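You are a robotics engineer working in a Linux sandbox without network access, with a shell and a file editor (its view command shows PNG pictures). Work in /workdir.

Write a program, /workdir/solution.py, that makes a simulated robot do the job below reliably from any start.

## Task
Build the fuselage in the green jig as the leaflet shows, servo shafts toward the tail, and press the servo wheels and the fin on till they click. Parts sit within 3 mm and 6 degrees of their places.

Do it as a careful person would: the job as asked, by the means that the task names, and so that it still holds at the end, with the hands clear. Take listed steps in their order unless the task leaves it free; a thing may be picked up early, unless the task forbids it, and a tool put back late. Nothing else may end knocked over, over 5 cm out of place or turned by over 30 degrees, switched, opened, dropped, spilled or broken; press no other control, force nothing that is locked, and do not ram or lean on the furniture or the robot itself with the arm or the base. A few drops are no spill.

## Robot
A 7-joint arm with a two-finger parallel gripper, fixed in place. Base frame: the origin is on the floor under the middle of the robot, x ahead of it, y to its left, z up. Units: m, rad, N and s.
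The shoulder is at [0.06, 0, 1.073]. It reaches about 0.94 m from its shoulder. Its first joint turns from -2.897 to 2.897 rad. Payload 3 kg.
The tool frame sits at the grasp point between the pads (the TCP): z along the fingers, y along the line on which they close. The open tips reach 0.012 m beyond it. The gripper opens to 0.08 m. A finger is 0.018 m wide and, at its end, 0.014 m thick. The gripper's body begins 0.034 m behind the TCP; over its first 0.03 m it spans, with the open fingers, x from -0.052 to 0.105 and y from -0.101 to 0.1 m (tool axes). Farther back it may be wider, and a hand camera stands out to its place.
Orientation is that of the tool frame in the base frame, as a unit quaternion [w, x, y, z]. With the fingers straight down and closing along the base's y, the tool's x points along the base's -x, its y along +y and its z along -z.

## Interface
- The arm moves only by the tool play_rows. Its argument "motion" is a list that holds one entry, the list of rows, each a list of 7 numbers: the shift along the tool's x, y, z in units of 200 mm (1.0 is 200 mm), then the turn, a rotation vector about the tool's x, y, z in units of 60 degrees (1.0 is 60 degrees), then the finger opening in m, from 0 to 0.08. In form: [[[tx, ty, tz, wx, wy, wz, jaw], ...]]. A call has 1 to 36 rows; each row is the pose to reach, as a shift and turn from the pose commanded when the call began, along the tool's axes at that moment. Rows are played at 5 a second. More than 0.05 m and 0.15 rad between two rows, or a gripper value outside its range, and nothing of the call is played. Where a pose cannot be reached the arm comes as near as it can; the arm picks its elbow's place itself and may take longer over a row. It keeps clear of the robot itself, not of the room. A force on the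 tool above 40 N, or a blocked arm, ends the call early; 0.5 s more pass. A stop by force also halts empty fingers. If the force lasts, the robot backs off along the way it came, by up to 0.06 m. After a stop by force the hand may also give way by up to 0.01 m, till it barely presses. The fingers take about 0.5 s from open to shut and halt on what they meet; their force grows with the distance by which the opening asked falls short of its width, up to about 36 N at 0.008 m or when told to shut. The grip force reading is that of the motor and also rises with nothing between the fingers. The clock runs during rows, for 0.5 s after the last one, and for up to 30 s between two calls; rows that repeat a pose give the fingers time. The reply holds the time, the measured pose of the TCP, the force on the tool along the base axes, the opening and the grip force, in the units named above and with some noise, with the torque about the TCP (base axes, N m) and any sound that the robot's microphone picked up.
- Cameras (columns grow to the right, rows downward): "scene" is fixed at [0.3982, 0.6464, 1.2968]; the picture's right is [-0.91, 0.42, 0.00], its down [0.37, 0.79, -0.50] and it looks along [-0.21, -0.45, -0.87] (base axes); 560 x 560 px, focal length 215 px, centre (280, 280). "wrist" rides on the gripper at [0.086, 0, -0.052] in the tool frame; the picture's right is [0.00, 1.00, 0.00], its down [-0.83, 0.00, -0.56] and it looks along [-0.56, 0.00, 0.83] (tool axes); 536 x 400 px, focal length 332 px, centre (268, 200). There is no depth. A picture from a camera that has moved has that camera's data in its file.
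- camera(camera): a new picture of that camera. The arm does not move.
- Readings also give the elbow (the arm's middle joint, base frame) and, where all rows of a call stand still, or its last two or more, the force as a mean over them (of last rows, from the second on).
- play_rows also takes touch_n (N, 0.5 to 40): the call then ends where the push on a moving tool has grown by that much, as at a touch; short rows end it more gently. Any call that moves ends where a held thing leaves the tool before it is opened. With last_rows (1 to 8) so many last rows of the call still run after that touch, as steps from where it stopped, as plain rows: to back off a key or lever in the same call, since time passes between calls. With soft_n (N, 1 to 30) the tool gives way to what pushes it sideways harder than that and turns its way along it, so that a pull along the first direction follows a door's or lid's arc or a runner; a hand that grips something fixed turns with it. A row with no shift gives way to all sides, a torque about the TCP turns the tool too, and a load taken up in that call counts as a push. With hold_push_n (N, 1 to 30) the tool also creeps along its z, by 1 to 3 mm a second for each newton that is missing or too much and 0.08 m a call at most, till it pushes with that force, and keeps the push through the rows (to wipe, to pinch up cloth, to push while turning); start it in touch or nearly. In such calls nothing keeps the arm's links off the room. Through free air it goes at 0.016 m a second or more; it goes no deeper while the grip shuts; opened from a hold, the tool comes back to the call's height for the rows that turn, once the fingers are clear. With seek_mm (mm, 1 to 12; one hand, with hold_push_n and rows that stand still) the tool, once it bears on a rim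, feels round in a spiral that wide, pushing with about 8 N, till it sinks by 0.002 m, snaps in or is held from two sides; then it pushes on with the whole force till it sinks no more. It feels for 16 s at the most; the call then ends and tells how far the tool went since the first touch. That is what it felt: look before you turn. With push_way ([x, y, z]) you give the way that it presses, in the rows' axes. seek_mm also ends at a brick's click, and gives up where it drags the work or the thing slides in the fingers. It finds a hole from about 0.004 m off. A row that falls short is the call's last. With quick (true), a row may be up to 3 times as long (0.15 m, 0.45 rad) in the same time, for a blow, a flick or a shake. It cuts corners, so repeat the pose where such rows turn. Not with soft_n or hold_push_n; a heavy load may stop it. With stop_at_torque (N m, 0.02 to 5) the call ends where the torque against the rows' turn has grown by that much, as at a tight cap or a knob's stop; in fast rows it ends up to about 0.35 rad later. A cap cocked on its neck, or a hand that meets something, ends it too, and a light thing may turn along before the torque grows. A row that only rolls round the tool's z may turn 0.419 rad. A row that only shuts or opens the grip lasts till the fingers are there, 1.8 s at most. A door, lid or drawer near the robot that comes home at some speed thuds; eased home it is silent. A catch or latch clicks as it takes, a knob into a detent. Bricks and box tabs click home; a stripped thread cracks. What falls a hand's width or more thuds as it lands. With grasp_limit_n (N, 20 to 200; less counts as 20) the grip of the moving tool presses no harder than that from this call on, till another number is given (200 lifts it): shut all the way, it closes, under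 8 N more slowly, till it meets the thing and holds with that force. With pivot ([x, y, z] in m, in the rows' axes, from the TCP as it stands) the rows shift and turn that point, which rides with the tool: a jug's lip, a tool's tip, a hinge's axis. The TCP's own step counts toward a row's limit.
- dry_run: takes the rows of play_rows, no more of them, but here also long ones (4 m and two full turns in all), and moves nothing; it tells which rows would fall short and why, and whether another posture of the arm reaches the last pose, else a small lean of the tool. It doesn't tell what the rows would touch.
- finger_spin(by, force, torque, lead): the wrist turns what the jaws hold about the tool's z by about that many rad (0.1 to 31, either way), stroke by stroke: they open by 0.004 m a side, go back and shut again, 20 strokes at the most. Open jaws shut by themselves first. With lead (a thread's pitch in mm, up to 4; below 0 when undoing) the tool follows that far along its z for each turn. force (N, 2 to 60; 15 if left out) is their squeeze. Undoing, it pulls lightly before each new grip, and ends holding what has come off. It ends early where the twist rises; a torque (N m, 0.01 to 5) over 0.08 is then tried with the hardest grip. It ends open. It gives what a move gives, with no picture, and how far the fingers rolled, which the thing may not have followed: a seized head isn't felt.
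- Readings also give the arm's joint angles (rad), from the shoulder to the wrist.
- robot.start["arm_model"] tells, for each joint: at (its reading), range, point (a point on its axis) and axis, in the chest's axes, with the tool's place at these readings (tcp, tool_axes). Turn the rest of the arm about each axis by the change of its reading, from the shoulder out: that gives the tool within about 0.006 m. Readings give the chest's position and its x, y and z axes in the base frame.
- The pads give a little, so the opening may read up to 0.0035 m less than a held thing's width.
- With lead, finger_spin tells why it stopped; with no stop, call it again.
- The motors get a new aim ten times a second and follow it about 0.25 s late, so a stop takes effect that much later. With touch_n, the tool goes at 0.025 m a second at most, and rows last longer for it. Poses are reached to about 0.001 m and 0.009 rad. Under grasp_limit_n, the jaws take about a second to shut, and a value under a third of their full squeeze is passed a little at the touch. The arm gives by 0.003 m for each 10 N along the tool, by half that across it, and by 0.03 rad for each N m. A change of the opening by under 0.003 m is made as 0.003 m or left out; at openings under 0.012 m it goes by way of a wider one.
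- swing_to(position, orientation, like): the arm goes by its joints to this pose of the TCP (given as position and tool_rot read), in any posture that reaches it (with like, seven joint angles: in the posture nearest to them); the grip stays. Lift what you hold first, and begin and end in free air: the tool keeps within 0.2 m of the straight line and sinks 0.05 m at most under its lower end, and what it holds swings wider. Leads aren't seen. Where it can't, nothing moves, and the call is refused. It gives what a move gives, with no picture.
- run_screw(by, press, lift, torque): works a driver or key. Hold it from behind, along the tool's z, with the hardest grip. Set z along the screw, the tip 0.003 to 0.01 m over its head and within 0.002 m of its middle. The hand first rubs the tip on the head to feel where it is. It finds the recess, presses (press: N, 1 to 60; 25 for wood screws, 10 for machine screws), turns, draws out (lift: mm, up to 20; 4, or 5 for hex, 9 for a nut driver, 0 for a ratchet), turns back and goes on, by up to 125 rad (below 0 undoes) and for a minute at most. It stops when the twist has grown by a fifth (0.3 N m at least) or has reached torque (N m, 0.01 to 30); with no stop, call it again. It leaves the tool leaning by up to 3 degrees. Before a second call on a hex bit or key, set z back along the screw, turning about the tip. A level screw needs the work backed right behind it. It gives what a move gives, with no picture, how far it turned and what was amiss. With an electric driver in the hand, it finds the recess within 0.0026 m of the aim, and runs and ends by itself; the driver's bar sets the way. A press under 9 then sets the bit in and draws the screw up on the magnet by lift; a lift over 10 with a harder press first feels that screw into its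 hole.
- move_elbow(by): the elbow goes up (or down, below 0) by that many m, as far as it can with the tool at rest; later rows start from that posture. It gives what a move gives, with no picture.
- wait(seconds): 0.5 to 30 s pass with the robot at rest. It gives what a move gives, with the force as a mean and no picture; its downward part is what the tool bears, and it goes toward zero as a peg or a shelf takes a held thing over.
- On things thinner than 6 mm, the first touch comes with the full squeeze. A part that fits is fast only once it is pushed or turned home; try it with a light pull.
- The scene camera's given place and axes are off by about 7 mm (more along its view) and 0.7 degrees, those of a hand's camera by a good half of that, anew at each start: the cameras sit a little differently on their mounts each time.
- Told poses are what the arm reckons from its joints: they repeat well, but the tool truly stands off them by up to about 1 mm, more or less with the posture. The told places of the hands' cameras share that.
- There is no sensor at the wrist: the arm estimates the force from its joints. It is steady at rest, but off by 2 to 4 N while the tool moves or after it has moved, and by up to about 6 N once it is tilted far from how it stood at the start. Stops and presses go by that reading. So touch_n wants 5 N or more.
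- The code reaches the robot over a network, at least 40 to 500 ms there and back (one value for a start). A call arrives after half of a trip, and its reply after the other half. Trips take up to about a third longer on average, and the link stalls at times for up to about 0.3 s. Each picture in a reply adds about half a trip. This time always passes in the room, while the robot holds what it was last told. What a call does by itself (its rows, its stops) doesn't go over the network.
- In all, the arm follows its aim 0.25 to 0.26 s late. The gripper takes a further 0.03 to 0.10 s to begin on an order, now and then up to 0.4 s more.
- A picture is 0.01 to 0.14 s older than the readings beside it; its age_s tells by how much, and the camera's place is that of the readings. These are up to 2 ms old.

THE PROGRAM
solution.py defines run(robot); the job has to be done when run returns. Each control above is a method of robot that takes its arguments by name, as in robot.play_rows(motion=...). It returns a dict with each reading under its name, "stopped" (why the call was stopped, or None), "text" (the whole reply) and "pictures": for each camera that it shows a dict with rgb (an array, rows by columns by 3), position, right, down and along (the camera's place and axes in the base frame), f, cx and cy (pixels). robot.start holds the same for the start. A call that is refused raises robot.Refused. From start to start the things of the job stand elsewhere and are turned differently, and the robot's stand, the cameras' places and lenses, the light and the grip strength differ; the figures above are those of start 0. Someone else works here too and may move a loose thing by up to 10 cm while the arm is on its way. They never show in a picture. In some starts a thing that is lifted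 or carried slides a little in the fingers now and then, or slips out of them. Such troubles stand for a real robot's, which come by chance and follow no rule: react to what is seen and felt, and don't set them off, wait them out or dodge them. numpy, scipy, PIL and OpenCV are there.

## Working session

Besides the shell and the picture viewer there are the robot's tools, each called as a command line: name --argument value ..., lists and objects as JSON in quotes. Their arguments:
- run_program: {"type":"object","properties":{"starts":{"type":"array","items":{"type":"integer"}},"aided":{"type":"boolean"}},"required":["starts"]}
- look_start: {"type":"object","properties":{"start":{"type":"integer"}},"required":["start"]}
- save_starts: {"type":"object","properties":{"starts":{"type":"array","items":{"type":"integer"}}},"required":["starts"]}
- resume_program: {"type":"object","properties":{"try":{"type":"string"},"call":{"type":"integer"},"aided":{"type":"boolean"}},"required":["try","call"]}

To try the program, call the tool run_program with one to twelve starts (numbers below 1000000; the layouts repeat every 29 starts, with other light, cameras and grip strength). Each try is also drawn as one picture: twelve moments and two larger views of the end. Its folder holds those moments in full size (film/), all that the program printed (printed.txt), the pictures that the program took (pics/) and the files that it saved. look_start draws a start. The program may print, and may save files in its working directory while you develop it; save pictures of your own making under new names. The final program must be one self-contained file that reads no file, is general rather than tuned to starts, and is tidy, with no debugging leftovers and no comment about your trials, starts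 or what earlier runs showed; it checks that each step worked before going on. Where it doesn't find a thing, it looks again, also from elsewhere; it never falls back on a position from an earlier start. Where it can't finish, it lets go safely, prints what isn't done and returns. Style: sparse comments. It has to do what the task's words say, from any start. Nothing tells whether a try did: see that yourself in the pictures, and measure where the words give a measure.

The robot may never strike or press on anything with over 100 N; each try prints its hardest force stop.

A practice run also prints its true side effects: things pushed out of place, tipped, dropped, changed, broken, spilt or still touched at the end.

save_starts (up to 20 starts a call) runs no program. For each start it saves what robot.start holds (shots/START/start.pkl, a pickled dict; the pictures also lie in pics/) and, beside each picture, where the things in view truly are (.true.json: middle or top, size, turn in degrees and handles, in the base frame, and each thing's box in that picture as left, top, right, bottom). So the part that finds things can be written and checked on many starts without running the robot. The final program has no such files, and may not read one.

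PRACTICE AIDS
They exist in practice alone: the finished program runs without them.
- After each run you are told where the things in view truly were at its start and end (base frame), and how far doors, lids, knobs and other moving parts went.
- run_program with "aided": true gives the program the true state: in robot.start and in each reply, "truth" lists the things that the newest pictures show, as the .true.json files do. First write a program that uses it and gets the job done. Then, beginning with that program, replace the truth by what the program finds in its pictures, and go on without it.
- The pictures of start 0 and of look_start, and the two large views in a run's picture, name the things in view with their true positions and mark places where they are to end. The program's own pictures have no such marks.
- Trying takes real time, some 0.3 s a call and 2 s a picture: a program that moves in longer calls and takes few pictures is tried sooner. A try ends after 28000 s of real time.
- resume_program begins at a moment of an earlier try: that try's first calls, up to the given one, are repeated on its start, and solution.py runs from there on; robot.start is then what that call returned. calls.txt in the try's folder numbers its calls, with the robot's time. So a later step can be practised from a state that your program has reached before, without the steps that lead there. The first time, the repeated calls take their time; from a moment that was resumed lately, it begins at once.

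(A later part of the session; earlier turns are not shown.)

```bash
cd /workdir && cat src/g_bench.py src/h_plan.py
```

```text
# ---------------------------------------------------------------- moving and looking

# target x and y, distance, azimuth from the robot's side, tilt
SURVEY = [(235, 0, 430, 0, 10), (0, -110, 340, -35, 25), (-40, 110, 380, 20, 15), (200, 150, 380, -20, 25),
          (230, -120, 330, 50, 8), (450, -100, 330, -55, 35), (600, -110, 330, 10, 5), (600, 120, 360, -25, 30),
          (430, 190, 380, 10, 20), (520, 0, 330, 60, 35), (150, 0, 330, 0, 45)]
LEAFLET_GROUND = np.array([(x, y, min(270, (y - 170) * 1.8)) for x in range(-120, 500, 6) for y in range(170, 430, 6)])
WALLS = np.array([(x, 480, 900) for x in range(-250, 720, 2)] + [(-250, y, 900) for y in range(-270, 480, 2)])
CRUISE = 75


def camera_toward(target, distance, azimuth, tilt):
    axes = turn(EZ, azimuth) @ turn(EY, tilt) @ pose(axes=np.array([-EY, -EX, -EZ]).T)
    return pose(target) @ axes @ shift(z=-distance)


class Bench:
    """What is known of the table, and the hand's moves over it, in the jig's frame."""

    def __init__(self, robot):
        self.arm = Arm(robot)
        self.parts = kit()
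        pictures = robot.start['pictures']
        self.mount = inv(self.arm.pose) @ camera_pose(pictures['wrist'])
        self.jig, _ = spot_jig([View(p, camera_pose(p)) for p in pictures.values()])
        self.drift = np.eye(4)
        self.leaflet = None
        self.held, self.hold, self.grasped, self.held_width = None, None, None, 0

    @property
    def tool(self):
        return self.drift @ inv(self.jig) @ self.arm.pose

    def told(self, T):
        """A pose as the arm has to be given it."""
        return self.jig @ inv(self.drift) @ T

    def known(self, *without):
        return [p for p in self.parts if p.pose is not None and p is not self.held and p not in without]

    def loose_bodies(self, *without):
        return [(LEAFLET, self.leaflet)] * (self.leaflet is not None) + [(p.shape, p.pose) for p in self.known(*without)]

    def bodies(self, *without):
        return [(FIXTURES, np.eye(4)), *self.loose_bodies(*without)]

    def room(self, *without):
        clouds = [apply(T, shape.cloud) for shape, T in self.bodies(*without)]
        return Room([*clouds, WALLS] + [LEAFLET_GROUND] * (self.leaflet is None))

    def outline(self):
        """Points on the hand and on what it holds, in the tool's frame."""
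        held = [self.held.cloud(self.hold)[::4]] if self.held else []
        return np.vstack([PALM.cloud[::2], finger_points(self.arm.width)[::6], *held])

    def glide(self, goal, touch=10, pace=40):
        """A straight move that ends at a touch. Tells whether it got there."""
        done = self.arm.follow([self.told(goal)], pace, touch_n=touch)
        self.mind_grip()
        return done

    def mind_grip(self):
        if self.held and self.arm.width < max(self.held_width - 3, 0.5):
            part, self.held = self.held, None
            part.pose = self.tool @ self.hold
            part.pose[2, 3] -= max(self.room(part).gap([part.pose], part.shape.cloud, 0)[0], 0)
            raise Trouble(f'the {part.name} slipped out of the fingers')

    def rise(self, height):
        if height > 0 and not self.glide(shift(z=height) @ self.tool, 20):
            raise Trouble(f'the hand is caught: {self.arm.stopped}')

    def travel(self, goal):
        """Goes to a pose through free air: up, across by the joints, and down."""
        room, points, kinematics = self.room(), self.outline(), self.arm.kinematics
        lifts = np.arange(0, 400, 12)

        def clear(poses):
            return room.gap(poses, points, 15, CRUISE) > 12

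        def raised(T):
            poses = np.array([shift(z=h) @ T for h in lifts])
            q, strain = kinematics.solve(self.told(poses))
            return poses, q, np.flatnonzero(clear(poses) & np.isfinite(strain))

        def free(q0, q1):
            steps = np.linspace(q0, q1, 2 + int(np.abs(q1 - q0).max() / 0.03))
            return clear(inv(self.told(np.eye(4))) @ kinematics.forward(steps)[0][1:]).all()

        ends, q_ends, good_ends = raised(goal)
        for _ in range(4):
            _, q_starts, good_starts = raised(self.tool)
            q_starts[0] = self.arm.joints
            if clear([self.tool])[0]:
                good_starts = np.r_[0, good_starts[good_starts > 0]]
            pairs = sorted(itertools.product(good_starts[:2].tolist() + good_starts[2::3].tolist(),
                                             good_ends[:2].tolist() + good_ends[2::3].tolist()), key=sum)
            up, down = next(((i, j) for i, j in pairs if free(q_starts[i], q_ends[j])), (None, None))
            if not up:
                break
            self.rise(lifts[up])
        if up != 0:
            raise Trouble('no free way for the arm')
        self.swing(self.told(ends[down]), q_ends[down])
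        if down and not self.glide(goal):
            raise Trouble(f'something is in the way: {self.arm.stopped}')

    def swing(self, goal, joints, splits=2):
        try:
            self.arm.swing(goal, joints)
        except self.arm.robot.Refused as refusal:
            log('refused', refusal)  # dev
            if not splits:
                raise Trouble('the arm cannot get there') from refusal
            halfway = (self.arm.joints + joints) / 2
            self.swing(self.arm.kinematics.forward(halfway[None])[0][0], halfway, splits - 1)
            self.swing(goal, joints, splits - 1)
        self.mind_grip()
        if self.arm.stopped:
            raise Trouble(f'the swing was stopped: {self.arm.stopped}')

    def aim_camera(self, marks, distance, azimuth, tilt, *without):
        """Brings the camera to a clear view of some points, about as asked. Returns the azimuth taken."""
        target = (marks.min(0) + marks.max(0)) / 2
        toward = apply(inv(self.jig), self.arm.kinematics.point[0]) - target
        home = math.atan2(toward[1], toward[0]) / DEG
        changes = np.array(list(itertools.product((0, 40, 100), range(-105, 106, 15), (-20, -10, 0, 10, 25))))
        cameras = np.array([camera_toward(target, *(change + (distance, home + azimuth, tilt))) for change in changes])
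        tools = cameras @ inv(self.mount)
        cost = (np.abs(changes) @ (1 / 100, 1 / 70, 1 / 25) + 3 * self.room(*without).hidden(marks, cameras[:, :3, 3])
                + self.arm.kinematics.solve(self.told(tools))[1])
        cost[self.room().gap(tools, self.outline(), 15, CRUISE) <= 13] = np.inf
        if not np.isfinite(cost.min()):
            raise Trouble('no place to look from')
        self.travel(tools[cost.argmin()])
        return azimuth + changes[cost.argmin(), 1]

    def fingers(self):
        return [(FINGERS[sign], inv(self.mount) @ shift(y=sign * self.arm.width / 2)) for sign in (-1, 1)]

    def shoot(self):
        self.arm.rest()
        return self.arm.pose, self.arm.picture()

    def register(self, tool, picture):
        """The view, with its camera set right by the fixtures that it shows."""
        camera = inv(self.jig) @ tool @ self.mount
        view = View(picture, camera, self.fingers())
        held = [(self.held.shape, camera @ inv(self.mount) @ self.hold)] if self.held else []
        fit = Fit(FIXTURES, np.eye(4), [view], self.loose_bodies() + held, camera_prior(camera, 0.7, 0.12), (6, 4, 2.5))
        self.drift = inv(fit.pose)
        view.camera = self.drift @ camera
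        log('drift', difference(camera, view.camera), fit.score, fit.samples)  # dev
        return view

    def look(self):
        return self.register(*self.shoot())

    def clues(self, views, *without):
        return [Clues(view, self.loose_bodies(*without)) for view in views]

    def tour(self, stations, turned=0):
        shots = []
        for x, y, distance, azimuth, tilt in stations:
            try:
                self.aim_camera(np.array([[x, y, 25.0]]), distance - 20, azimuth + turned, tilt)
                shots.append(self.shoot())
            except Trouble as trouble:
                log('tour', trouble)  # dev
                continue
        return shots

    def find_jig(self):
        """Finds the jig and the camera's true seat, and returns views of the whole table."""
        self.arm.set_jaw(80)
        self.rise(330 - self.tool[2, 3])
        for turned in (0, 40, -40):
            shots = self.tour(SURVEY[:1], turned)
            views = [View(picture, camera_pose(picture)) for _, picture in shots]
            self.jig, _ = spot_jig([View(p, camera_pose(p)) for p in [self.arm.picture('scene')] * bool(turned)] + views)
            shots += self.tour(SURVEY[1:], turned)
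            jig, mount, score = calibrate(shots, self.jig, self.mount, self.fingers())
            log('calibrated', score, difference(self.mount, mount))  # dev
            if score > 0.4:
                self.jig, self.mount = jig, mount
                return [self.register(*shot) for shot in shots]
        raise Trouble('the jig was not found')

    def take_stock(self, views):
        """Finds the leaflet and every part that is not in its place yet."""
        clues = self.clues(views, *[p for p in self.parts if not p.placed])
        if self.leaflet is None:
            guesses = RANDOM.uniform((50, 150, -20), (330, 290, 20), (3000, 3))
            guesses = np.array([shift(x, y) @ turn(EZ, yaw) @ LEAFLET_LEAN for x, y, yaw in guesses])
            self.leaflet = climb(LEAFLET, guesses, clues, level=True)[0][0]
            for clue in clues:
                clue.add([(LEAFLET, self.leaflet)])
        wanted = sorted([p for p in self.parts if not p.placed], key=lambda p: SEARCH_ORDER.index(p.name))
        last_seen = [p.home if p.pose is None else p.pose for p in wanted]
        for part in wanted:
            part.pose = None
        for part, hint in zip(wanted, last_seen):
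            if self.find(part, clues, hint):
                for clue in clues:
                    clue.add([(part.shape, part.pose)])

    def find(self, part, clues, hint=None, sure=0.7):
        """Looks for a part where it is expected, then all over the views."""
        others, room, best = self.bodies(part), self.room(part), None
        if hint is not None:
            best = settle(part.shape, [hint], clues, others, room)
        if best is None or best.quality < sure:
            best = search(part.shape, clues, others, room, [] if best is None else [best.pose])
        log('find', part.name, best.pose, best.edges, best.colours)  # dev
        if best.found:
            part.pose = part.tidy(best.pose)
            part.prior = adjoint(inv(best.pose) @ part.pose).T @ best.prior @ adjoint(inv(best.pose) @ part.pose)
        return best.found

    def inspect(self, part):
        """Measures a part from two near views, which it returns. Looks farther afield if it is gone."""
        for effort in range(5):
            if part.pose is not None:
                before, views, azimuth = part.pose, [], -35 + 40 * effort * (-1) ** effort
                for tilt in (35, 22):
                    azimuth = self.aim_camera(part.marks(before), 160 + 0.35 * part.size, azimuth, tilt, part)
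                    azimuth += 70 if azimuth < 0 else -70
                    views.append(self.look())
                found = self.find(part, self.clues(views, part), before, 0.7 if part.size > 70 else np.inf)
                note('inspect', self, views, part)  # dev
                moved = np.linalg.norm(apply(part.pose, part.shape.middle) - apply(before, part.shape.middle))
                if found and moved < 25:
                    return views
                if found:
                    continue
                x, y, _ = apply(before, part.shape.middle)
                views = [self.register(*shot) for shot in self.tour([(x, y, 340, a, 20) for a in (-70, 0, 70)])]
                if effort < 2 and self.find(part, self.clues(views, part)):
                    continue
            self.take_stock([self.register(*shot) for shot in self.tour(SURVEY, 30 * effort * (-1) ** effort)])
        raise Trouble(f'the {part.name} was not found')


# ---------------------------------------------------------------- planning a move

class Plan:
    """A part's way from where it lies to a target pose, in one grip."""

    def __init__(self, grip, twin, target, openings, cost):
        self.grip, self.twin, self.target, self.openings, self.cost = grip, twin, target, openings, cost


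def upward(tool):
    """The direction nearest to straight up that runs along the pads."""
    return unit(EZ - tool[2, 1] * tool[:3, 1])


class Planner:
    """Finds grips for one part among all else that is on the bench."""

    def __init__(self, bench, part, *ignored):
        self.bench, self.part = bench, part
        self.room = bench.room(part, *ignored)

    def rate(self, T, grips, twin=np.eye(4)):
        """For each grip on the part at pose T: how awkward it is (inf: impossible), and the opening."""
        room, own = self.room, Room([self.part.cloud(T)])
        tools, widths = T @ twin @ np.array([g.tool for g in grips]), np.array([g.width for g in grips])
        lean = np.arccos(np.clip(-tools[:, 2, 2], -1, 1)) / DEG
        fine = (lean < 62) & (np.abs(tools[:, 2, 1]) < 0.7)
        for points in (PALM.corners, PALM.cloud):
            for obstacles in (room, own):
                fine[fine] = obstacles.gap(tools[fine], points, 4) > 2
        costs, openings = np.full(len(tools), np.inf), np.zeros(len(tools))
        for width in set(widths[fine]):
            rest = fine & (widths == width)
            rest[rest] = room.gap(tools[rest], finger_points(width), 0) > 0.5
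            for play, margin, price in ((7, 4, 0), (11, 2, 0.2), (7, 1, 0.4), (4.5, 1, 0.6), (3, 1, 1.2)):
                opening = np.clip(width + 2 * play, 12, 80)
                fits = rest.copy()
                fits[fits] = room.gap(tools[fits], finger_points(opening), margin) > 0.5
                fits[fits] = own.gap(tools[fits], finger_points(opening - 3), 0) > 0
                costs[fits], openings[fits] = price + (lean[fits] / 35) ** 2, opening
                rest &= ~fits
        fine = np.isfinite(costs)
        if fine.any():
            eyes = (tools[fine] @ self.bench.mount)[:, :3, 3] + 25 * EZ
            costs[fine] += (self.bench.arm.kinematics.solve(self.bench.told(tools[fine]))[1]
                            + room.hidden(self.part.marks(T), eyes))
        return costs, openings

    def holds(self, grips, axis=EZ, skew=0):
        """The ways to take the part from where it lies: grip, twin, cost and opening.

        With a skew the pads meet it at that angle and turn it square as they shut.
        """
        part = self.part
        spin = turn(axis @ part.pose[:3, :3], skew)
        if not grips or skew and axis[2] and self.room.gap([part.pose @ spin], part.shape.cloud, 0)[0] < -1.5:
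            return []
        return [(grip, spin @ twin, cost + grip.cost + abs(skew) / 15, opening) for twin in part.twins
                for grip, cost, opening in zip(grips, *self.rate(part.pose, grips, spin @ twin)) if np.isfinite(cost)]

    def all_holds(self):
        part = self.part
        holds = self.holds(part.grips)
        if part.size < 90 and part.axis is None:
            holds += [hold for skew in (-30, -15, 15, 30) for hold in self.holds(part.grips, EZ, skew)]
        for k in (0, 1) if part.name in BOXY else ():
            slope = math.asin(np.clip(part.pose[2, k], -1, 1)) / DEG
            if 3 < abs(slope) < 25:
                across = [grip for grip in part.grips if abs(grip.tool[k, 1]) > 0.9]
                holds += self.holds(across, unit(np.cross(EZ, part.pose[:3, k])), slope)
        return holds

    def best(self, holds, target):
        holds = sorted(holds, key=lambda hold: hold[2])
        if not holds:
            return None
        costs, openings = self.rate(target, [hold[0] for hold in holds])
        costs = costs + [hold[2] for hold in holds]
        k = costs.argmin()
        return Plan(*holds[k][:2], target, (holds[k][3], openings[k]), costs[k]) if np.isfinite(costs[k]) else None

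    def final_grips(self):
        grips = [g for g in self.part.grips if self.part.way(g) is not None]
        return [g for g, cost in zip(grips, self.rate(self.part.goal, grips)[0]) if np.isfinite(cost)]

    def direct(self):
        return self.best(self.holds(self.final_grips()), self.part.goal)

    def spots(self, attitude, count=24):
        """Poses in this attitude on bare table, the roomiest and handiest first."""
        footprint = self.part.cloud(attitude)
        lying = shift(*-apply(attitude, self.part.shape.middle)[:2], -footprint[:, 2].min()) @ attitude
        footprint = self.part.cloud(lying)[::len(footprint) // 80] * (1, 1, 0)
        places = np.array([shift(x, y) for x in range(-170, 680, 20) for y in range(-230, 330, 20)])
        poses = (places[:, None] @ np.array([turn(EZ, yaw) for yaw in range(0, 360, 30)])).reshape(-1, 4, 4)
        spread = place_all(poses, footprint)[..., :2]
        on_table = ((spread > TABLE.low[:2] + 30) & (spread < TABLE.high[:2] - 30)).all((1, 2))
        poses = poses[on_table & (self.room.gap(poses, footprint, 9) >= 0)]
        reach = np.linalg.norm(self.bench.told(poses)[:, :2, 3], axis=1)
        cost = np.abs(reach - 550) / 150 + RANDOM.random(len(poses))
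        for margin in (18, 30):
            cost += self.room.gap(poses, footprint, margin) < 0
        return poses[np.argsort(cost)[:count]] @ lying

    def aside(self, holds, face):
        """The best plan that sets the part down on a face, on free ground. It may be let go at a slant."""
        slants = [np.eye(4)] + [turn(axis, angle) for axis in (EX, EY) for angle in (-12, 12)] * (len(self.part.faces) > 1)
        plans = []
        for k, slant in enumerate(slants):
            attitude = slant @ face
            mine = sorted((h for h in holds if (attitude @ h[0].tool)[2, 2] < -0.55), key=lambda h: h[2])[:150]
            for target in self.spots(attitude, 12 if k else 24) if mine else []:
                plan = self.best(mine, target)
                if plan:
                    plan.cost += 0.5 * bool(k)
                    plans.append(plan)
            if plans and min(plan.cost for plan in plans) < 2:
                break
        return min(plans, key=lambda plan: plan.cost, default=None)

    def staging(self):
        return self.parking(self.all_holds())

    def parking(self, holds):
        """A plan for one of these holds that ends in the part's rack or on free ground, upright if it can be."""
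        plan = self.best(holds, self.part.home) if self.part.home is not None else None
        return plan or next(filter(None, (self.aside(holds, face) for face in self.part.faces)), None)
```

```bash
cd /workdir && cat src/i_build.py src/z_dev.py; cat build.py dev.py lg.sh show.py tr.py tmp/t9.py
```

```text
# ---------------------------------------------------------------- building

def in_hand(shape, tool, grasped, clues, others):
    """Where a held shape is, and whether it has slid since it was grasped."""
    def sighting(T, sink=0.3, pitch=0.4):
        return Sighting(shape, T, clues, others, tool_prior(inv(tool) @ T, (0.3, 0.6, sink), (0.5, pitch, 0.5)), (6, 4, 2.5))

    def slides(pitches):
        poses = np.array([shift(*-drop * upward(tool)) @ tool @ turn(EY, pitch) @ grasped
                          for drop in np.arange(-6, 30) for pitch in pitches])
        return poses[np.argsort(-Scorer(shape, clues, 0.7, 1500)(poses))[:4]]

    firm = sighting(tool @ grasped)
    slid = max((sighting(T, 1) for T in slides([0])), key=lambda s: s.quality)
    log('  firm', firm.edges, firm.colours, 'slid', slid.edges, slid.colours, apart(firm.pose, slid.pose)[0])  # dev
    if slid.edges > firm.edges + 0.1 and slid.colours > firm.colours - 0.1:
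        firm = slid
    if firm.edges < 0.35:
        slid = max((sighting(T, 1, 2) for T in slides(range(-45, 46, 3))), key=lambda s: s.quality)
        log('  pivot', slid.edges, slid.colours, apart(firm.pose, slid.pose))  # dev
        if slid.edges > firm.edges + 0.2:
            firm = slid
    return firm.pose, max(apart(tool @ grasped, firm.pose)) > 2


class Builder(Bench):
    """Takes the parts one by one and puts them in their places."""

    def pick(self, part, plan, views):
        self.arm.set_jaw(plan.openings[0])
        grasp = part.pose @ plan.twin @ plan.grip.tool
        self.travel(shift(*30 * upward(grasp)) @ grasp)
        view, others = self.look(), self.bodies(part)
        now = Sighting(part.shape, part.pose, self.clues([view], part), others, stiffness(0.7, 1))
        log('pre-grasp', now.edges, now.colours, difference(part.pose, now.pose))  # dev
        if now.quality < 0.35 and not np.allclose(part.doubted, grasp[:3, 3], atol=6):
            note('moved', self, [view], part)  # dev
            part.doubted = grasp[:3, 3]
            raise Trouble(f'the {part.name} has moved')
        part.pose = Fit(part.shape, part.pose, [*views, view], others, part.prior + stiffness(2, 2), (4, 2.5)).pose
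        note('pre-grasp', self, [view], part)  # dev
        grasp = part.pose @ plan.twin @ plan.grip.tool
        up = upward(grasp)
        low = self.room(part).gap([grasp], finger_points(plan.grip.width), 0)[0] < 2.5
        if not self.glide(shift(*18 * up) @ grasp):
            raise Trouble(f'the hand met something by the {part.name}')
        self.glide(shift(*-5 * low * up) @ grasp, 7 if low else 10, 2)
        x, _, z, _, pitch, _ = difference(self.tool, grasp)
        log('down', low, self.tool[2, 3], self.arm.force, difference(self.tool, grasp))  # dev
        if z > 2.5:
            raise Trouble(f'the fingers met something by the {part.name}')
        self.arm.set_jaw(0)
        self.arm.rest()
        log('gripped', self.arm.width, plan.grip.width, self.arm.force, difference(self.tool, grasp))  # dev
        if not max(plan.grip.width - 4, 0.7) < self.arm.width < plan.grip.width + 1.5:
            self.arm.set_jaw(plan.openings[0])
            raise Trouble(f'the grip on the {part.name} failed')
        self.held, self.held_width = part, self.arm.width
        self.hold = self.grasped = pose((x, 0, z), rotation(pitch * EY)) @ inv(plan.grip.tool)
        self.rise(25)

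    def sight(self, bases=()):
        """Measures the held part in the hand, and those that it is to rest on. Tells whether it slid."""
        part, view = self.held, self.look()
        tool = self.tool
        part.pose, slid = in_hand(part.shape, tool, self.grasped, self.clues([view]), self.bodies())
        log('in hand', slid, adjoint(self.hold) @ difference(tool @ self.grasped, part.pose))  # dev
        self.hold = inv(tool) @ part.pose
        if slid:
            self.grasped = self.hold
        for base in bases:
            others = self.bodies(base) + [(part.shape, part.pose)]
            fit = Fit(base.shape, base.pose, [view], others, stiffness((0.5, 0.5, 0.2), 0.3), (4, 2.5))
            base.pose = fit.pose
            log('base', base.name, fit.score, difference(base.goal, base.pose))  # dev
        note('sight', self, [view], part)  # dev
        return slid

    def bases(self, part):
        """The placed parts that hold this one."""
        tree = cKDTree(part.cloud(part.goal))
        return [p for p in self.parts if p.placed and p.name in part.rests_on and tree.query(p.cloud(p.goal))[0].min() < 3]

    def place_of(self, part):
        """The part's goal, shifted by as much as the parts that hold it are off theirs."""
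        tree, offsets = cKDTree(part.cloud(part.goal)), []
        for base in self.bases(part):
            near = tree.query(base.cloud(base.goal))[0] < 3
            offsets.append((base.cloud()[near] - base.cloud(base.goal)[near]).mean(0))
        return shift(*np.mean(offsets or [np.zeros(3)], 0)) @ part.goal

    def seat(self, part, plan):
        way, force, bases = part.way(plan.grip), 28 if part.clicks else 9, self.bases(part)

        def short_of(distance):
            return shift(*-distance * way) @ self.place_of(part) @ inv(self.hold)

        def missing():
            return way @ (short_of(0) - self.tool)[:3, 3]

        def line_up():
            for looks in range(5):
                if self.sight(bases):
                    self.glide(shift(z=15) @ short_of(part.travel + 9))
                elif not self.glide(short_of(part.travel + (2 if looks else 9))):
                    self.rise(15)
                elif looks:
                    return
            raise Trouble(f'the {part.name} cannot be lined up')

        self.travel(shift(z=25) @ short_of(part.travel + 9))
        for attempt in range(3):
            line_up()
            log('lined up', difference(short_of(part.travel + 2), self.tool))  # dev
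            self.arm.follow([self.told(short_of(d)) for d in (part.travel + 1.2, -force * 0.3)], 1.2, touch_n=force)
            self.mind_grip()
            log('pushed', missing(), self.arm.force, difference(short_of(0), self.tool))  # dev
            if missing() > 1.5:
                self.sight()
            if missing() > 1.5 or part.clicks and 'click' not in self.arm.text:
                self.arm.play([self.arm.pose] * 5, hold_push_n=28 if part.clicks else 12, seek_mm=3,
                              push_way=list(map(float, way @ self.tool[:3, :3])))
                log('sought', missing(), [l for l in self.arm.text.split('\n') if 'since' in l], difference(short_of(0), self.tool))  # dev
            if missing() <= max(1.5, min(part.travel - 5, 5)):
                return self.release(plan.openings[1])
            self.glide(shift(*-way * (part.travel + 12 - missing())) @ self.tool, 25)
        raise Trouble(f'the {part.name} does not go in')

    def release(self, opening):
        self.held.pose, self.held = self.tool @ self.hold, None
        self.arm.set_jaw(opening)
        self.rise(30)

    def set_down(self, plan):
        self.travel(shift(z=35) @ plan.target @ inv(self.hold))
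        self.sight()
        self.glide(shift(z=12) @ plan.target @ inv(self.hold))
        self.glide(shift(z=-4) @ plan.target @ inv(self.hold), 6, 1.5)
        log('set down', difference(plan.target, self.tool @ self.hold))  # dev
        part = self.held
        self.release(plan.openings[1])
        part.pose = levelled(part.shape, part.pose)

    def check(self, part):
        """Tells whether the part is seen in its place."""
        views = [self.look()]
        self.aim_camera(part.marks(part.goal), 160 + 0.35 * part.size, 0, 40, part)
        views.append(self.look())
        clues = self.clues(views, part)
        seen = Sighting(part.shape, part.pose, clues, self.bodies(part), stiffness(1.5, 2))
        part.pose = part.tidy(seen.pose)
        log('check', part.name, seen.edges, seen.colours, difference(part.goal, part.pose))  # dev
        note('check', self, views, part)  # dev
        off, turned = part.error()
        return seen.found and off < 2.2 and turned < 4

    def move_aside(self, part):
        views = self.inspect(part)
        plan = Planner(self, part).staging()
        if plan is None:
            raise Trouble(f'the {part.name} cannot be gripped')
        log('aside', part.name, plan.target, plan.grip.tool, plan.grip.width, plan.openings, plan.cost)  # dev
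        self.pick(part, plan, views)
        self.set_down(plan)

    def in_the_way(self, part):
        """The loose parts that lie on this one, or where an earlier part has to go."""
        below, blockers = Room([part.cloud()]), []
        for other in self.known(part):
            points = other.cloud()[::3]
            under = below.height(points, 1)
            covers = (under > 0).sum() > 3 and np.median((points[:, 2] - under)[under > 0]) > 0
            sites = [p.cloud(p.goal) for p in self.parts[:self.parts.index(other)] if not p.placed]
            high = [(site, points[points[:, 2] > site[:, 2].min() - 4]) for site in sites]
            if not other.placed and (covers or any(
                    (cKDTree(site[:, :2]).query(mine[:, :2])[0] < 6).any() for site, mine in high)):
                blockers.append(other)
        return blockers

    def advance(self, part):
        """One step toward having the part in its place."""
        blockers = self.in_the_way(part) if part.pose is not None else []
        if blockers:
            return self.move_aside(max(blockers, key=lambda p: p.cloud()[:, 2].min()))
        views = self.inspect(part)
        off, turned = part.error()
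        if off < 2.2 and turned < 4:
            part.placed = True
            return
        plan = Planner(self, part).direct()
        if plan is None:
            return self.move_aside(part)
        log('plan', plan.grip.tool, plan.grip.width, plan.openings, plan.cost)  # dev
        self.pick(part, plan, views)
        self.seat(part, plan)
        part.placed = self.check(part)

    def recover(self):
        """Frees the hand after a step that went wrong."""
        if self.held:
            holds = [(Grip(inv(self.hold), self.held_width, 0), np.eye(4), 0, 0)]
            self.set_down(Planner(self, self.held).parking(holds))
        self.rise(30)

    def build(self):
        if self.leaflet is None:
            self.take_stock(self.find_jig())
        for part in self.parts:
            for attempt in range(4):
                if part.placed:
                    break
                checkpoint(self, part)  # dev
                try:
                    self.advance(part)
                except Trouble as trouble:
                    log('TROUBLE', trouble)  # dev
                    self.recover()
            if not part.placed:
                print('Not done:', part.name)
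                break


def run(robot):
    builder = restore(robot) or Builder(robot)  # dev
    builder.build()
import os, pickle, time, glob
_ST = {'robot': None, 'pics': 0, 't0': time.time(), 'on': False}
def _fmt(a):
    if isinstance(a, np.ndarray) and a.shape == (4, 4):
        return '(%.1f %.1f %.1f|%.1f %.1f %.1f)' % (*a[:3, 3], *Rotation.from_matrix(a[:3, :3]).as_euler('ZYX', degrees=True))
    if isinstance(a, np.ndarray) and a.shape == (6,):
        return '[%.1f %.1f %.1f|%.1f %.1f %.1f]' % (*a[:3], *a[3:] / DEG)
    if isinstance(a, np.ndarray): return str(a.round(1).tolist())
    if isinstance(a, (float, np.floating)): return '%.2f' % a
    if isinstance(a, tuple): return '(' + ' '.join(map(_fmt, a)) + ')'
    return str(a).replace('\n', ' / ')
def log(*a):
    if _ST['on']:
        with open('log.txt', 'a') as f: f.write('%d %s\n' % (_ST['robot'].calls, ' '.join(map(_fmt, a))))
def note(label, bench, views, part):
    if not _ST['on']: return
    rec = dict(label=label, call=_ST['robot'].calls, part=bench.parts.index(part), leaflet=bench.leaflet, mount=bench.mount, jig=bench.jig,
               poses=[p.pose for p in bench.parts], hold=bench.hold if bench.held else None, grasped=getattr(bench, 'grasped', None), tool=bench.tool,
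               views=[(cv2.imencode('.png', v.rgb)[1], v.f, v.centre, v.camera, [T for s, T in v.hand]) for v in views])
    with open('notes.pkl', 'ab') as f: pickle.dump(rec, f)
class _Spy:
    def __init__(s, robot): s.r, s.calls, s.start, s.Refused, s.clock, s.truth = robot, 0, robot.start, robot.Refused, 0, None
    def __getattr__(s, name):
        def call(**k):
            s.calls += 1
            r = getattr(s.r, name)(**k); s.clock = r.get('clock', s.clock)
            if r.get('truth') is not None:
                with open('truth.pkl', 'ab') as f: pickle.dump((s.calls, r['truth']), f)
            snd = [l for l in r['text'].split('\n') if 'sound' in l.lower() or 'click' in l.lower() or 'thud' in l.lower()]
            if r.get('stopped') or snd: log('!!', name, r.get('stopped'), snd)
            return r
        return call
def checkpoint(b, part):
    b.arm.rest()
    r = _ST['robot']
    log('=====', b.parts.index(part), part.name, 'clock', r.clock, 'cpu', time.process_time(), 'real', time.time() - _ST['t0'])
    st = dict(calls=r.calls, clock=r.clock, pos=b.arm.pose, kin=dict(b.arm.kinematics.__dict__), jaw=b.arm.jaw,
              bench={k: getattr(b, k) for k in ('mount', 'jig', 'drift', 'leaflet')}, parts=[(p.pose, p.placed) for p in b.parts])
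    pickle.dump(st, open('state%04d.pkl' % r.calls, 'wb'))
def restore(robot):
    spy = _ST['robot'] = _Spy(robot); _ST['on'] = True
    if robot.start.get('clock', 0) < 1: return Builder(spy)
    for f in sorted(glob.glob('/workdir/runs/*/state*.pkl'))[::-1]:
        st = pickle.load(open(f, 'rb'))
        if abs(st['clock'] - robot.start['clock']) < 1.0 and np.abs(st['pos'][:3, 3] - np.array(robot.start['position']) * 1000).max() < 0.35: break
    else: raise RuntimeError('no state')
    b = Builder.__new__(Builder); b.arm = Arm.__new__(Arm); b.arm.robot = spy; spy.calls = st['calls']
    b.arm.kinematics = Kinematics.__new__(Kinematics); b.arm.kinematics.__dict__.update(st['kin']); b.arm.read(robot.start); b.arm.jaw = st['jaw']
    b.__dict__.update(st['bench']); b.parts = kit(); b.held = b.hold = None
    for p, (T, placed) in zip(b.parts, st['parts']): p.pose, p.placed = T, placed
    return b
import glob,sys
final=len(sys.argv)>1 and sys.argv[1]=='final'
out=''
for f in sorted(glob.glob('/workdir/src/*.py')):
    s=open(f).read()
    if final:
        if 'z_dev' in f: continue
        s=s.replace('builder = restore(robot) or Builder(robot)  # dev','builder = Builder(robot)')
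        s=''.join(l for l in s.splitlines(True) if not l.rstrip().endswith('# dev'))
    out+=s
compile(out,'solution.py','exec')
open('/workdir/solution.py','w').write(out); print(len(out.splitlines()),'lines')
import sys,os,glob,pickle,json,time
sys.path.insert(0,'/workdir')
for f in sorted(glob.glob('/workdir/src/*.py')): exec(compile(open(f).read(),f,'exec'))
from mont import mont,norm
def things(i):
    t=json.load(open(f'/workdir/shots/{i}/pics/000_scene.true.json'))['things']
    tw=json.load(open(f'/workdir/shots/{i}/pics/000_wrist.true.json'))['things']
    for x in tw:
        if not any(y['name']==x['name'] and y['centre']==x['centre'] for y in t): t.append(x)
    return t
def true_jig(t):
    F=[x for x in t if x['name'] in('forked former','firewall','low former','window former')]
    X={'forked former':-15,'firewall':97,'low former':209,'window former':321}
    R=turn(EZ,F[0]['yaw']-90)
    o=np.mean([np.array(x['centre'])*1000-apply(R,(X[x['name']],105,0)) for x in F],0); o[2]=740
    return pose(o)@R
def draw(view,bodies,s=3,crop=None,others=(),col=(0,255,0)):
    im=cv2.resize(norm(view.rgb[...,::-1]),None,fx=s,fy=s,interpolation=cv2.INTER_CUBIC); allp=[]
    for k,(sh,T) in enumerate(bodies):
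        t=Trace(view,sh,T,[b for j,b in enumerate(bodies) if j!=k]+list(others),most=5000)
        for p,a,r in zip(t.pixels,t.along,t.rim):
            q=(p+.5)*s-.5; allp.append(q)
            if col is None: continue
            cv2.line(im,tuple(((q-a*1.2)*16).astype(int)),tuple(((q+a*1.2)*16).astype(int)),col if r else (0,255,255),1,cv2.LINE_AA,4)
    if crop:
        c=(np.min(allp,0)+np.max(allp,0))/2 if allp else np.zeros(2); w,h=(crop,crop) if np.isscalar(crop) else crop
        x=int(np.clip(c[0]-w/2,0,max(im.shape[1]-w,0))); y=int(np.clip(c[1]-h/2,0,max(im.shape[0]-h,0))); im=im[y:y+h,x:x+w]
    return im
def ypr(T): return '(%.1f %.1f %.1f | %.1f %.1f %.1f)'%(*T[:3,3],*Rotation.from_matrix(T[:3,:3]).as_euler('ZYX',degrees=True))
def hand_at(mount,jaw): return [(FINGERS[s],inv(mount)@shift(y=s*jaw/2)) for s in (-1,1)]
class Data:
    def __init__(s,n):
        d=sorted(glob.glob(f'/workdir/runs/01[0-9]_start{n}/log.pkl'))[0]
        L=s.L=pickle.load(open(d,'rb')); s.J,s.M,cams=pickle.load(open(d.replace('log','cal'),'rb')); s.n=n
        allv=L['views']+[v for t,c in L['close'] for v in c]
        V=[None if v is None else View(v[1],c,hand_at(s.M,80)) for v,c in zip(allv,cams)]
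        k=len(L['views']); s.survey=V[:k]; s.things=[t for t in L['things'] if 'yaw' in t]
        for t in s.things: t['at']=apply(inv(s.J),np.array(t['centre'])*1000); t['hd']=(t['yaw']-heading(s.J)+180)%360-180
        s.close=[(t,[v for v in V[k+2*i:k+2*i+2] if v is not None]) for i,(t,c) in enumerate(L['close'])]
        for t,_ in s.close: t['at']=apply(inv(s.J),np.array(t['centre'])*1000); t['hd']=(t['yaw']-heading(s.J)+180)%360-180
def crop(view,p,mm=40,out=160):
    c=view.project(np.array(p,float)); r=mm*view.f/np.linalg.norm(view.camera[:3,3]-p); s=out/(2*r)
    return cv2.warpAffine(norm(view.rgb[...,::-1]),np.array([[-s,0,out/2+s*c[0]],[0,-s,out/2+s*c[1]]]),(out,out),flags=cv2.INTER_CUBIC)
def notes(run):
    out=[]
    with open(f'/workdir/runs/{run}/notes.pkl','rb') as f:
        while True:
            try: out.append(pickle.load(f))
            except EOFError: return out
def note_views(n):
    return [View(dict(rgb=cv2.imdecode(b,1),f=f,cx=c[0]+.5,cy=c[1]+.5),cam,list(zip((FINGERS[-1],FINGERS[1]),H))) for b,f,c,cam,H in n['views']]
_K=[]
def KIT():
    if not _K: _K.extend(kit())
    return _K
def note_bodies(n,*without): return [(FIXTURES,np.eye(4))]+[(LEAFLET,n['leaflet'])]+[(p.shape,T) for i,(p,T) in enumerate(zip(KIT(),n['poses'])) if T is not None and i not in without]
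def truths(run):
    out={}
    with open(f'/workdir/runs/{run}/truth.pkl','rb') as f:
        while True:
            try: c,t=pickle.load(f); out[c]=t
            except EOFError: return out
#!/bin/bash
# lg.sh run [from] [to]
awk -v a=${2:-38} -v b=${3:-99999} '$1>=a && $1<=b' /workdir/runs/$1/log.txt | grep -v drift | sed -e 's/play_rows stopped in row [0-9]*: the force on the tool changed by as much as was asked.*got/TOUCH/' -e 's/ \[\]$//' -e 's/-0\.0\b/0/g; s/\b0\.0\b/0/g; s/\b0\./\./g' | cut -c1-${W:-170}
"""show.py run 'python filter on n (c=call, l=label, p=part index)' [cols] [scale] [crop] [all]"""
exec(open('/workdir/dev.py').read())
a=sys.argv; ims=[];lab=[]
cols=int(a[3]) if len(a)>3 else 4; s=float(a[4]) if len(a)>4 else 1.5; cr=int(a[5]) if len(a)>5 else 400; mode=a[6] if len(a)>6 else ''
for run in a[1].split(','):
  for n in notes(run):
    if not eval(a[2],dict(c=n['call'],l=n['label'],p=n['part'])): continue
    i=n['part']; b=[(KIT()[i].shape,n['poses'][i])] if n['poses'][i] is not None else []
    for v in note_views(n):
        if mode=='all': im=draw(v,note_bodies(n),s,None)
        elif mode=='raw': im=draw(v,b,s,cr or None,note_bodies(n,i),None)
        else: im=draw(v,b,s,cr or None,note_bodies(n,i))
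        ims.append(im); lab.append('%s %d %s'%(run.split('start')[-1],n['call'],n['label']))
mont(ims,cols,'/workdir/tmp/a.png',lab); print(len(ims))
"""tr.py run filter : compares notes with aided truth"""
exec(open('/workdir/dev.py').read())
for run in sys.argv[1].split(','):
  T=truths(run); N=notes(run)
  t0=[t for c in sorted(T)[:36] for t in T[c]]
  Jt=true_jig([t for t in t0 if 'yaw' in t])
  for n in N:
    if not eval(sys.argv[2],dict(c=n['call'],l=n['label'],p=n['part'])): continue
    P=KIT()[n['part']]; E=n['poses'][n['part']]; m=apply(E,P.shape.middle)
    c=max(k for k in T if k<=n['call']); key=P.name.split()[-1] if 'former' not in P.name else P.name
    ts=[t for t in T[c] if t['name'].endswith(key) and 'yaw' in t]
    if not ts: print(n['call'],n['label'],P.name,'no truth'); continue
    t=min(ts,key=lambda t:np.linalg.norm(apply(inv(Jt),np.array(t['centre'])*1000)-m))
    print(run[-2:],n['call'],n['label'],P.name,'true-est',(apply(inv(Jt),np.array(t['centre'])*1000)-m).round(1),'tilt',t['tilt'],'est %.0f'%np.degrees(np.arccos(np.clip(E[2,2],-1,1))),'yaw %.0f est %.0f'%((t['yaw']-heading(Jt)+180)%360-180,heading(E)))
exec(open('/workdir/dev.py').read())
def offline(f):
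    st=pickle.load(open(f,'rb'))
    b=Builder.__new__(Builder); b.arm=Arm.__new__(Arm); b.arm.kinematics=Kinematics.__new__(Kinematics); b.arm.kinematics.__dict__.update(st['kin'])
    b.arm.pose=st['pos']; b.arm.width=80; b.__dict__.update(st['bench']); b.parts=kit(); b.held=b.hold=None
    for p,(T,placed) in zip(b.parts,st['parts']): p.pose,p.placed=(None if T is None else p.tidy(T)),placed
    return b
if __name__=='__main__':
  for f in sys.argv[1:]:
    b=offline(f)
    for p in b.parts:
        if p.placed: continue
        t=time.time(); bl=b.in_the_way(p); pl=Planner(b,p).direct()
        msg='%s %s'%(p.name,[x.name for x in bl])
        if pl: msg+=' %s w%.0f %s %.2f'%(ypr(pl.grip.tool),pl.grip.width,np.round(pl.openings),pl.cost)
        else:
            pl=Planner(b,p).staging(); msg+=' final %d holds %d STAGE %s'%(len(Planner(b,p).final_grips()),len(Planner(b,p).holds(p.grips)),pl and (ypr(pl.target),ypr(pl.grip.tool),round(pl.cost,2)))
        print(msg,'%.1fs'%(time.time()-t)); p.pose=p.goal; p.placed=True
```

```bash
cd /workdir && ./lg.sh 013_start21 400; echo ------; ./lg.sh 013_start4 400 | head -60
```

```text
401   firm .66 .71 slid .66 .71 .03
401 in hand False [.1 -.1 -.1|-.3 .3 -.2]
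401 base side .67 [.6 .2 .1|.2 0 .1]
401 base side .36 [.5 .3 0|-.1 0 -.1]
402 lined up [-.2 -.3 -.5|-.1 -.1 0]
403 !! TOUCH
403 pushed .09 [.4, 1.1, 1.9] [.6 .2 -.2|-.1 0 0]
411 check servo plate .57 .82 [.8 -.1 .1|.1 -.1 0]
412 ===== 10 servo clock 637.80 cpu 47.58 real 536.01
418 find servo (300.6 -79.0 15.9|-7.5 .1 .4) .46 .63
418 plan (0 0 14.7|-90.0 0 180.0) 22.80 (36.80 44.80) 2.12
423 pre-grasp .48 .76 [0 .6 -.5|-.4 .1 0]
425 down False 30.63 [.9, .3, 2.0] [.4 .1 0|-.1 0 .1]
427 gripped 21.80 22.80 [1.0, .3, 2.0] [.4 .1 0|-.1 0 .1]
432   firm .48 .57 slid .48 .58 .24
432 in hand False [-.1 -.1 .3|.3 .3 .1]
432 base servo plate .59 [.8 -.1 -.1|-.3 -.1 0]
435   firm .39 .65 slid .40 .66 .26
435 in hand False [-.1 -.2 .2|.2 -.1 0]
435 base servo plate .54 [.9 -.3 .4|-.2 -.2 0]
436 lined up [.2 .4 1.0|-.2 0 -.1]
437 pushed -.27 [-.6, -1.6, 3.4] [-.1 0 .3|.2 0 .4]
445 check servo .39 .72 [.7 -1.2 1.0|.9 -.3 -.6]
446 ===== 11 servo clock 684.00 cpu 49.72 real 579.61
452 find servo (662.2 124.3 20.0|-108.2 .1 0) .41 .41
452 plan (0 1.9 15.8|-90.0 -10.0 180.0) 22.80 (36.80 44.80) 1.81
457 pre-grasp .49 .80 [0 .1 -.2|.4 .3 .5]
459 down False 35.93 [2.2, .7, 1.0] [-.1 -.2 0|.2 -.2 .4]
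461 gripped 21.80 22.80 [2.1, .8, 1.3] [-.2 -.1 0|.3 -.1 -.3]
466   firm .53 .30 slid .53 .29 .15
466 in hand False [0 0 -.3|.4 .5 -.3]
466 base servo plate .63 [.4 -.5 .5|-.2 -.1 -.1]
469   firm .50 .42 slid .51 .41 .73
469 in hand False [0 0 -.3|.3 .2 -.2]
469 base servo plate .65 [.3 -.5 .7|-.2 -.2 -.2]
470 lined up [-.4 0 0|0 0 -.2]
471 pushed -1.24 [-1.6, -1.2, 6.5] [-.9 .3 1.1|-.1 -.2 .2]
479 check servo .38 .71 [.3 -.8 .8|.5 0 0]
480 ===== 12 servo wheel clock 734.60 cpu 51.71 real 619.50
486 find servo wheel (613.6 -68.2 4.0|-78.4 0 0) .85 .95
486 plan (0 0 13.2|60.0 0 180.0) 21 (35.00 35.00) 1.05
491 pre-grasp .81 .94 [-.1 -.1 .1|.3 .4 0]
493 !! TOUCH
493 down True 16.35 [1.5, .5, 3.3] [.3 -.3 -.9|0 .2 -.1]
495 gripped 19.20 21 [1.8, .4, 2.4] [.4 -.3 -.9|0 .2 -.1]
500   firm .59 .40 slid .61 .40 .10
500 in hand False [-.1 -.4 0|-.1 .1 0]
500 base servo .38 [.9 -.2 .8|.8 -.4 -.5]
503   firm .52 .39 slid .52 .38 .15
503 in hand False [-.1 -.5 -.1|0 .1 0]
503 base servo .34 [1.0 -.1 .7|.8 -.5 -.6]
504 lined up [-.1 -.1 -.7|.1 .1 .3]
505 pushed -1.76 [-.8, .9, 16.5] [1.6 -.7 1.8|-.1 0 -.1]
506 sought -1.46 ['the tool went since the first touch: [.0002, .0026, .0002]'] [.3 -2.9 1.5|-.2 0 .8]
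513 check servo wheel .67 .90 [-1.4 1.7 .2|-.1 -1.6 14.8]
514 ===== 12 servo wheel clock 805.00 cpu 55.59 real 707.96
520 find servo wheel (228.8 19.0 73.8|14.0 2.7 1.3) .72 .84
520 plan (0 0 11.2|90.0 0 180.0) 21 (35.00 35.00) 1.01
524 pre-grasp .75 .92 [0 -.1 .2|.4 -.7 -.1]
526 down False 84.52 [1.6, .2, 1.2] [-.2 -.7 -.7|.1 -.3 -.3]
528 gripped 18.90 21 [1.6, .2, 1.6] [-.2 -.7 -.7|.1 -.2 .3]
532   firm .61 .70 slid .61 .70 .34
532 in hand False [.2 -.1 .4|-.1 .3 0]
532 base servo .10 [-.7 -.1 .6|.8 -.5 -.5]
535   firm .65 .59 slid .64 .59 .25
535 in hand False [.2 -.1 .4|-.2 .3 0]
535 base servo .12 [-.3 .1 .6|.8 -.5 -.5]
536 !! TOUCH
539   firm .28 .63 slid .31 .59 1.62
539   pivot .65 .64 (2.73 15.96)
539 in hand True [.1 -.1 .5|0 -16.0 0]
539 base servo .12 [-.1 .4 .5|.8 -.5 -.5]
542   firm .60 .48 slid .60 .48 .37
542 in hand False [0 .1 0|-.1 -.1 0]
542 base servo .15 [.7 .9 .5|.8 -.4 -.5]
543 !! TOUCH
546   firm .62 .45 slid .62 .45 .02
546 in hand False [0 0 0|-.1 -.1 0]
546 base servo .14 [1.0 1.1 .5|.8 -.4 -.4]
547 !! TOUCH
548 TROUBLE the servo wheel cannot be lined up
------
400 down False 36.21 [.8, -1.0, 4.1] [-.4 -.6 .2|0 0 0]
402 gripped 10.70 11.80 [.9, -1.0, 4.3] [-.4 -.5 .3|0 0 0]
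407   firm .41 .17 slid .42 .18 .15
407 in hand False [-.3 -.3 0|-.5 -.1 .2]
407 base servo plate .56 [-.3 1.3 -.2|-.2 -.2 .3]
410   firm .41 .30 slid .41 .30 .01
410 in hand False [-.3 -.2 0|-.4 -.3 .2]
410 base servo plate .58 [-.3 1.5 -.5|-.1 -.1 .3]
411 lined up [-.2 .1 -.1|0 -.2 -.1]
412 pushed -.51 [.5, .7, 7.3] [.4 .4 .5|-.1 -.3 -.1]
419 check servo .38 .76 [-1.4 2.3 -.6|.4 .2 1.5]
420 ===== 10 servo clock 632.20 cpu 46.48 real 540.73
426 find servo (223.5 19.3 61.0|.6 .4 -.3) .37 .55
426 plan (0 0 16.0|180.0 0 180.0) 11.80 (33.80 33.80) 2.60
430 pre-grasp .44 .81 [-.1 -.1 .8|0 .1 .4]
432 down False 77.73 [-.7, -.4, 3.2] [-.3 -.2 .2|.1 0 -.3]
434 gripped 10.70 11.80 [-.8, -.5, 3.2] [-.3 -.2 .1|.1 0 -.3]
439   firm .42 .22 slid .42 .22 .10
439 in hand False [-.3 -.2 -.1|.1 -.1 -.1]
439 base servo plate .56 [-.6 1.7 -.3|-.1 -.4 .1]
442   firm .35 .33 slid .35 .33 .08
442 in hand False [-.4 -.2 -.1|-.1 -.3 -.2]
442 base servo plate .54 [-.7 2.0 -.4|0 -.2 .2]
443 lined up [.7 -.4 .2|-.2 -.2 .1]
444 pushed .01 [-.2, -.6, 5.6] [-.9 .7 0|.3 .4 .1]
451 check servo .36 .75 [-.4 2.2 -.2|.3 .6 .4]
452 ===== 10 servo clock 676.00 cpu 48.58 real 580.07
458 find servo (224.6 19.2 61.2|-.1 -.2 -.1) .39 .58
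458 plan (0 0 14.7|90.0 0 180.0) 22.80 (36.80 44.80) 2.33
462 pre-grasp .44 .71 [0 -.3 .6|.6 .2 .4]
464 down False 76.48 [1.3, -.1, 3.2] [-.8 .1 0|.2 0 -.3]
466 gripped 21.80 22.80 [1.2, -.2, 3.0] [-.7 .1 .1|.2 0 -.3]
471   firm .54 .44 slid .54 .44 .06
471 in hand False [0 0 0|.1 .2 .1]
471 base servo plate .65 [-.5 1.6 0|-.1 -.3 0]
474   firm .56 .31 slid .56 .31 .04
474 in hand False [.1 0 0|.1 .2 0]
474 base servo plate .72 [-.6 1.7 .1|-.1 -.3 0]
475 lined up [-.2 0 .6|.1 -.1 0]
476 pushed -.66 [-1.1, .9, 4.2] [1.1 .3 .7|.1 .2 0]
484 check servo .38 .76 [-.3 2.6 -.1|.2 0 0]
485 ===== 10 servo clock 723.30 cpu 50.63 real 617.26
491 find servo (224.7 20.1 61.0|0 -.3 .6) .36 .53
491 plan (0 0 16.0|0 0 180.0) 11.80 (33.80 33.80) 2.60
495 pre-grasp .41 .70 [-.3 -.5 .5|-.6 0 .6]
497 down False 78.19 [.2, -.8, 2.6] [0 .2 .5|.3 .1 .1]
499 gripped 10.70 11.80 [-.1, -.7, 2.6] [0 .4 .5|.3 .1 .1]
504   firm .53 .43 slid .52 .43 .06
504 in hand False [-.3 -.1 -.1|-.6 -.1 .1]
504 base servo plate .53 [-.4 2.6 .2|.2 0 0]
507   firm .49 .52 slid .49 .52 .09
507 in hand False [-.3 -.2 -.1|-.1 0 -.3]
507 base servo plate .48 [-.4 2.8 .2|.3 0 -.1]
508 lined up [-.3 -.1 .2|-.1 .1 .3]
509 pushed -.63 [-.1, -.7, 7.1] [.7 -.5 .6|0 .1 .3]
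516 check servo .42 .72 [.3 2.7 -.1|-.8 -.1 .6]
```

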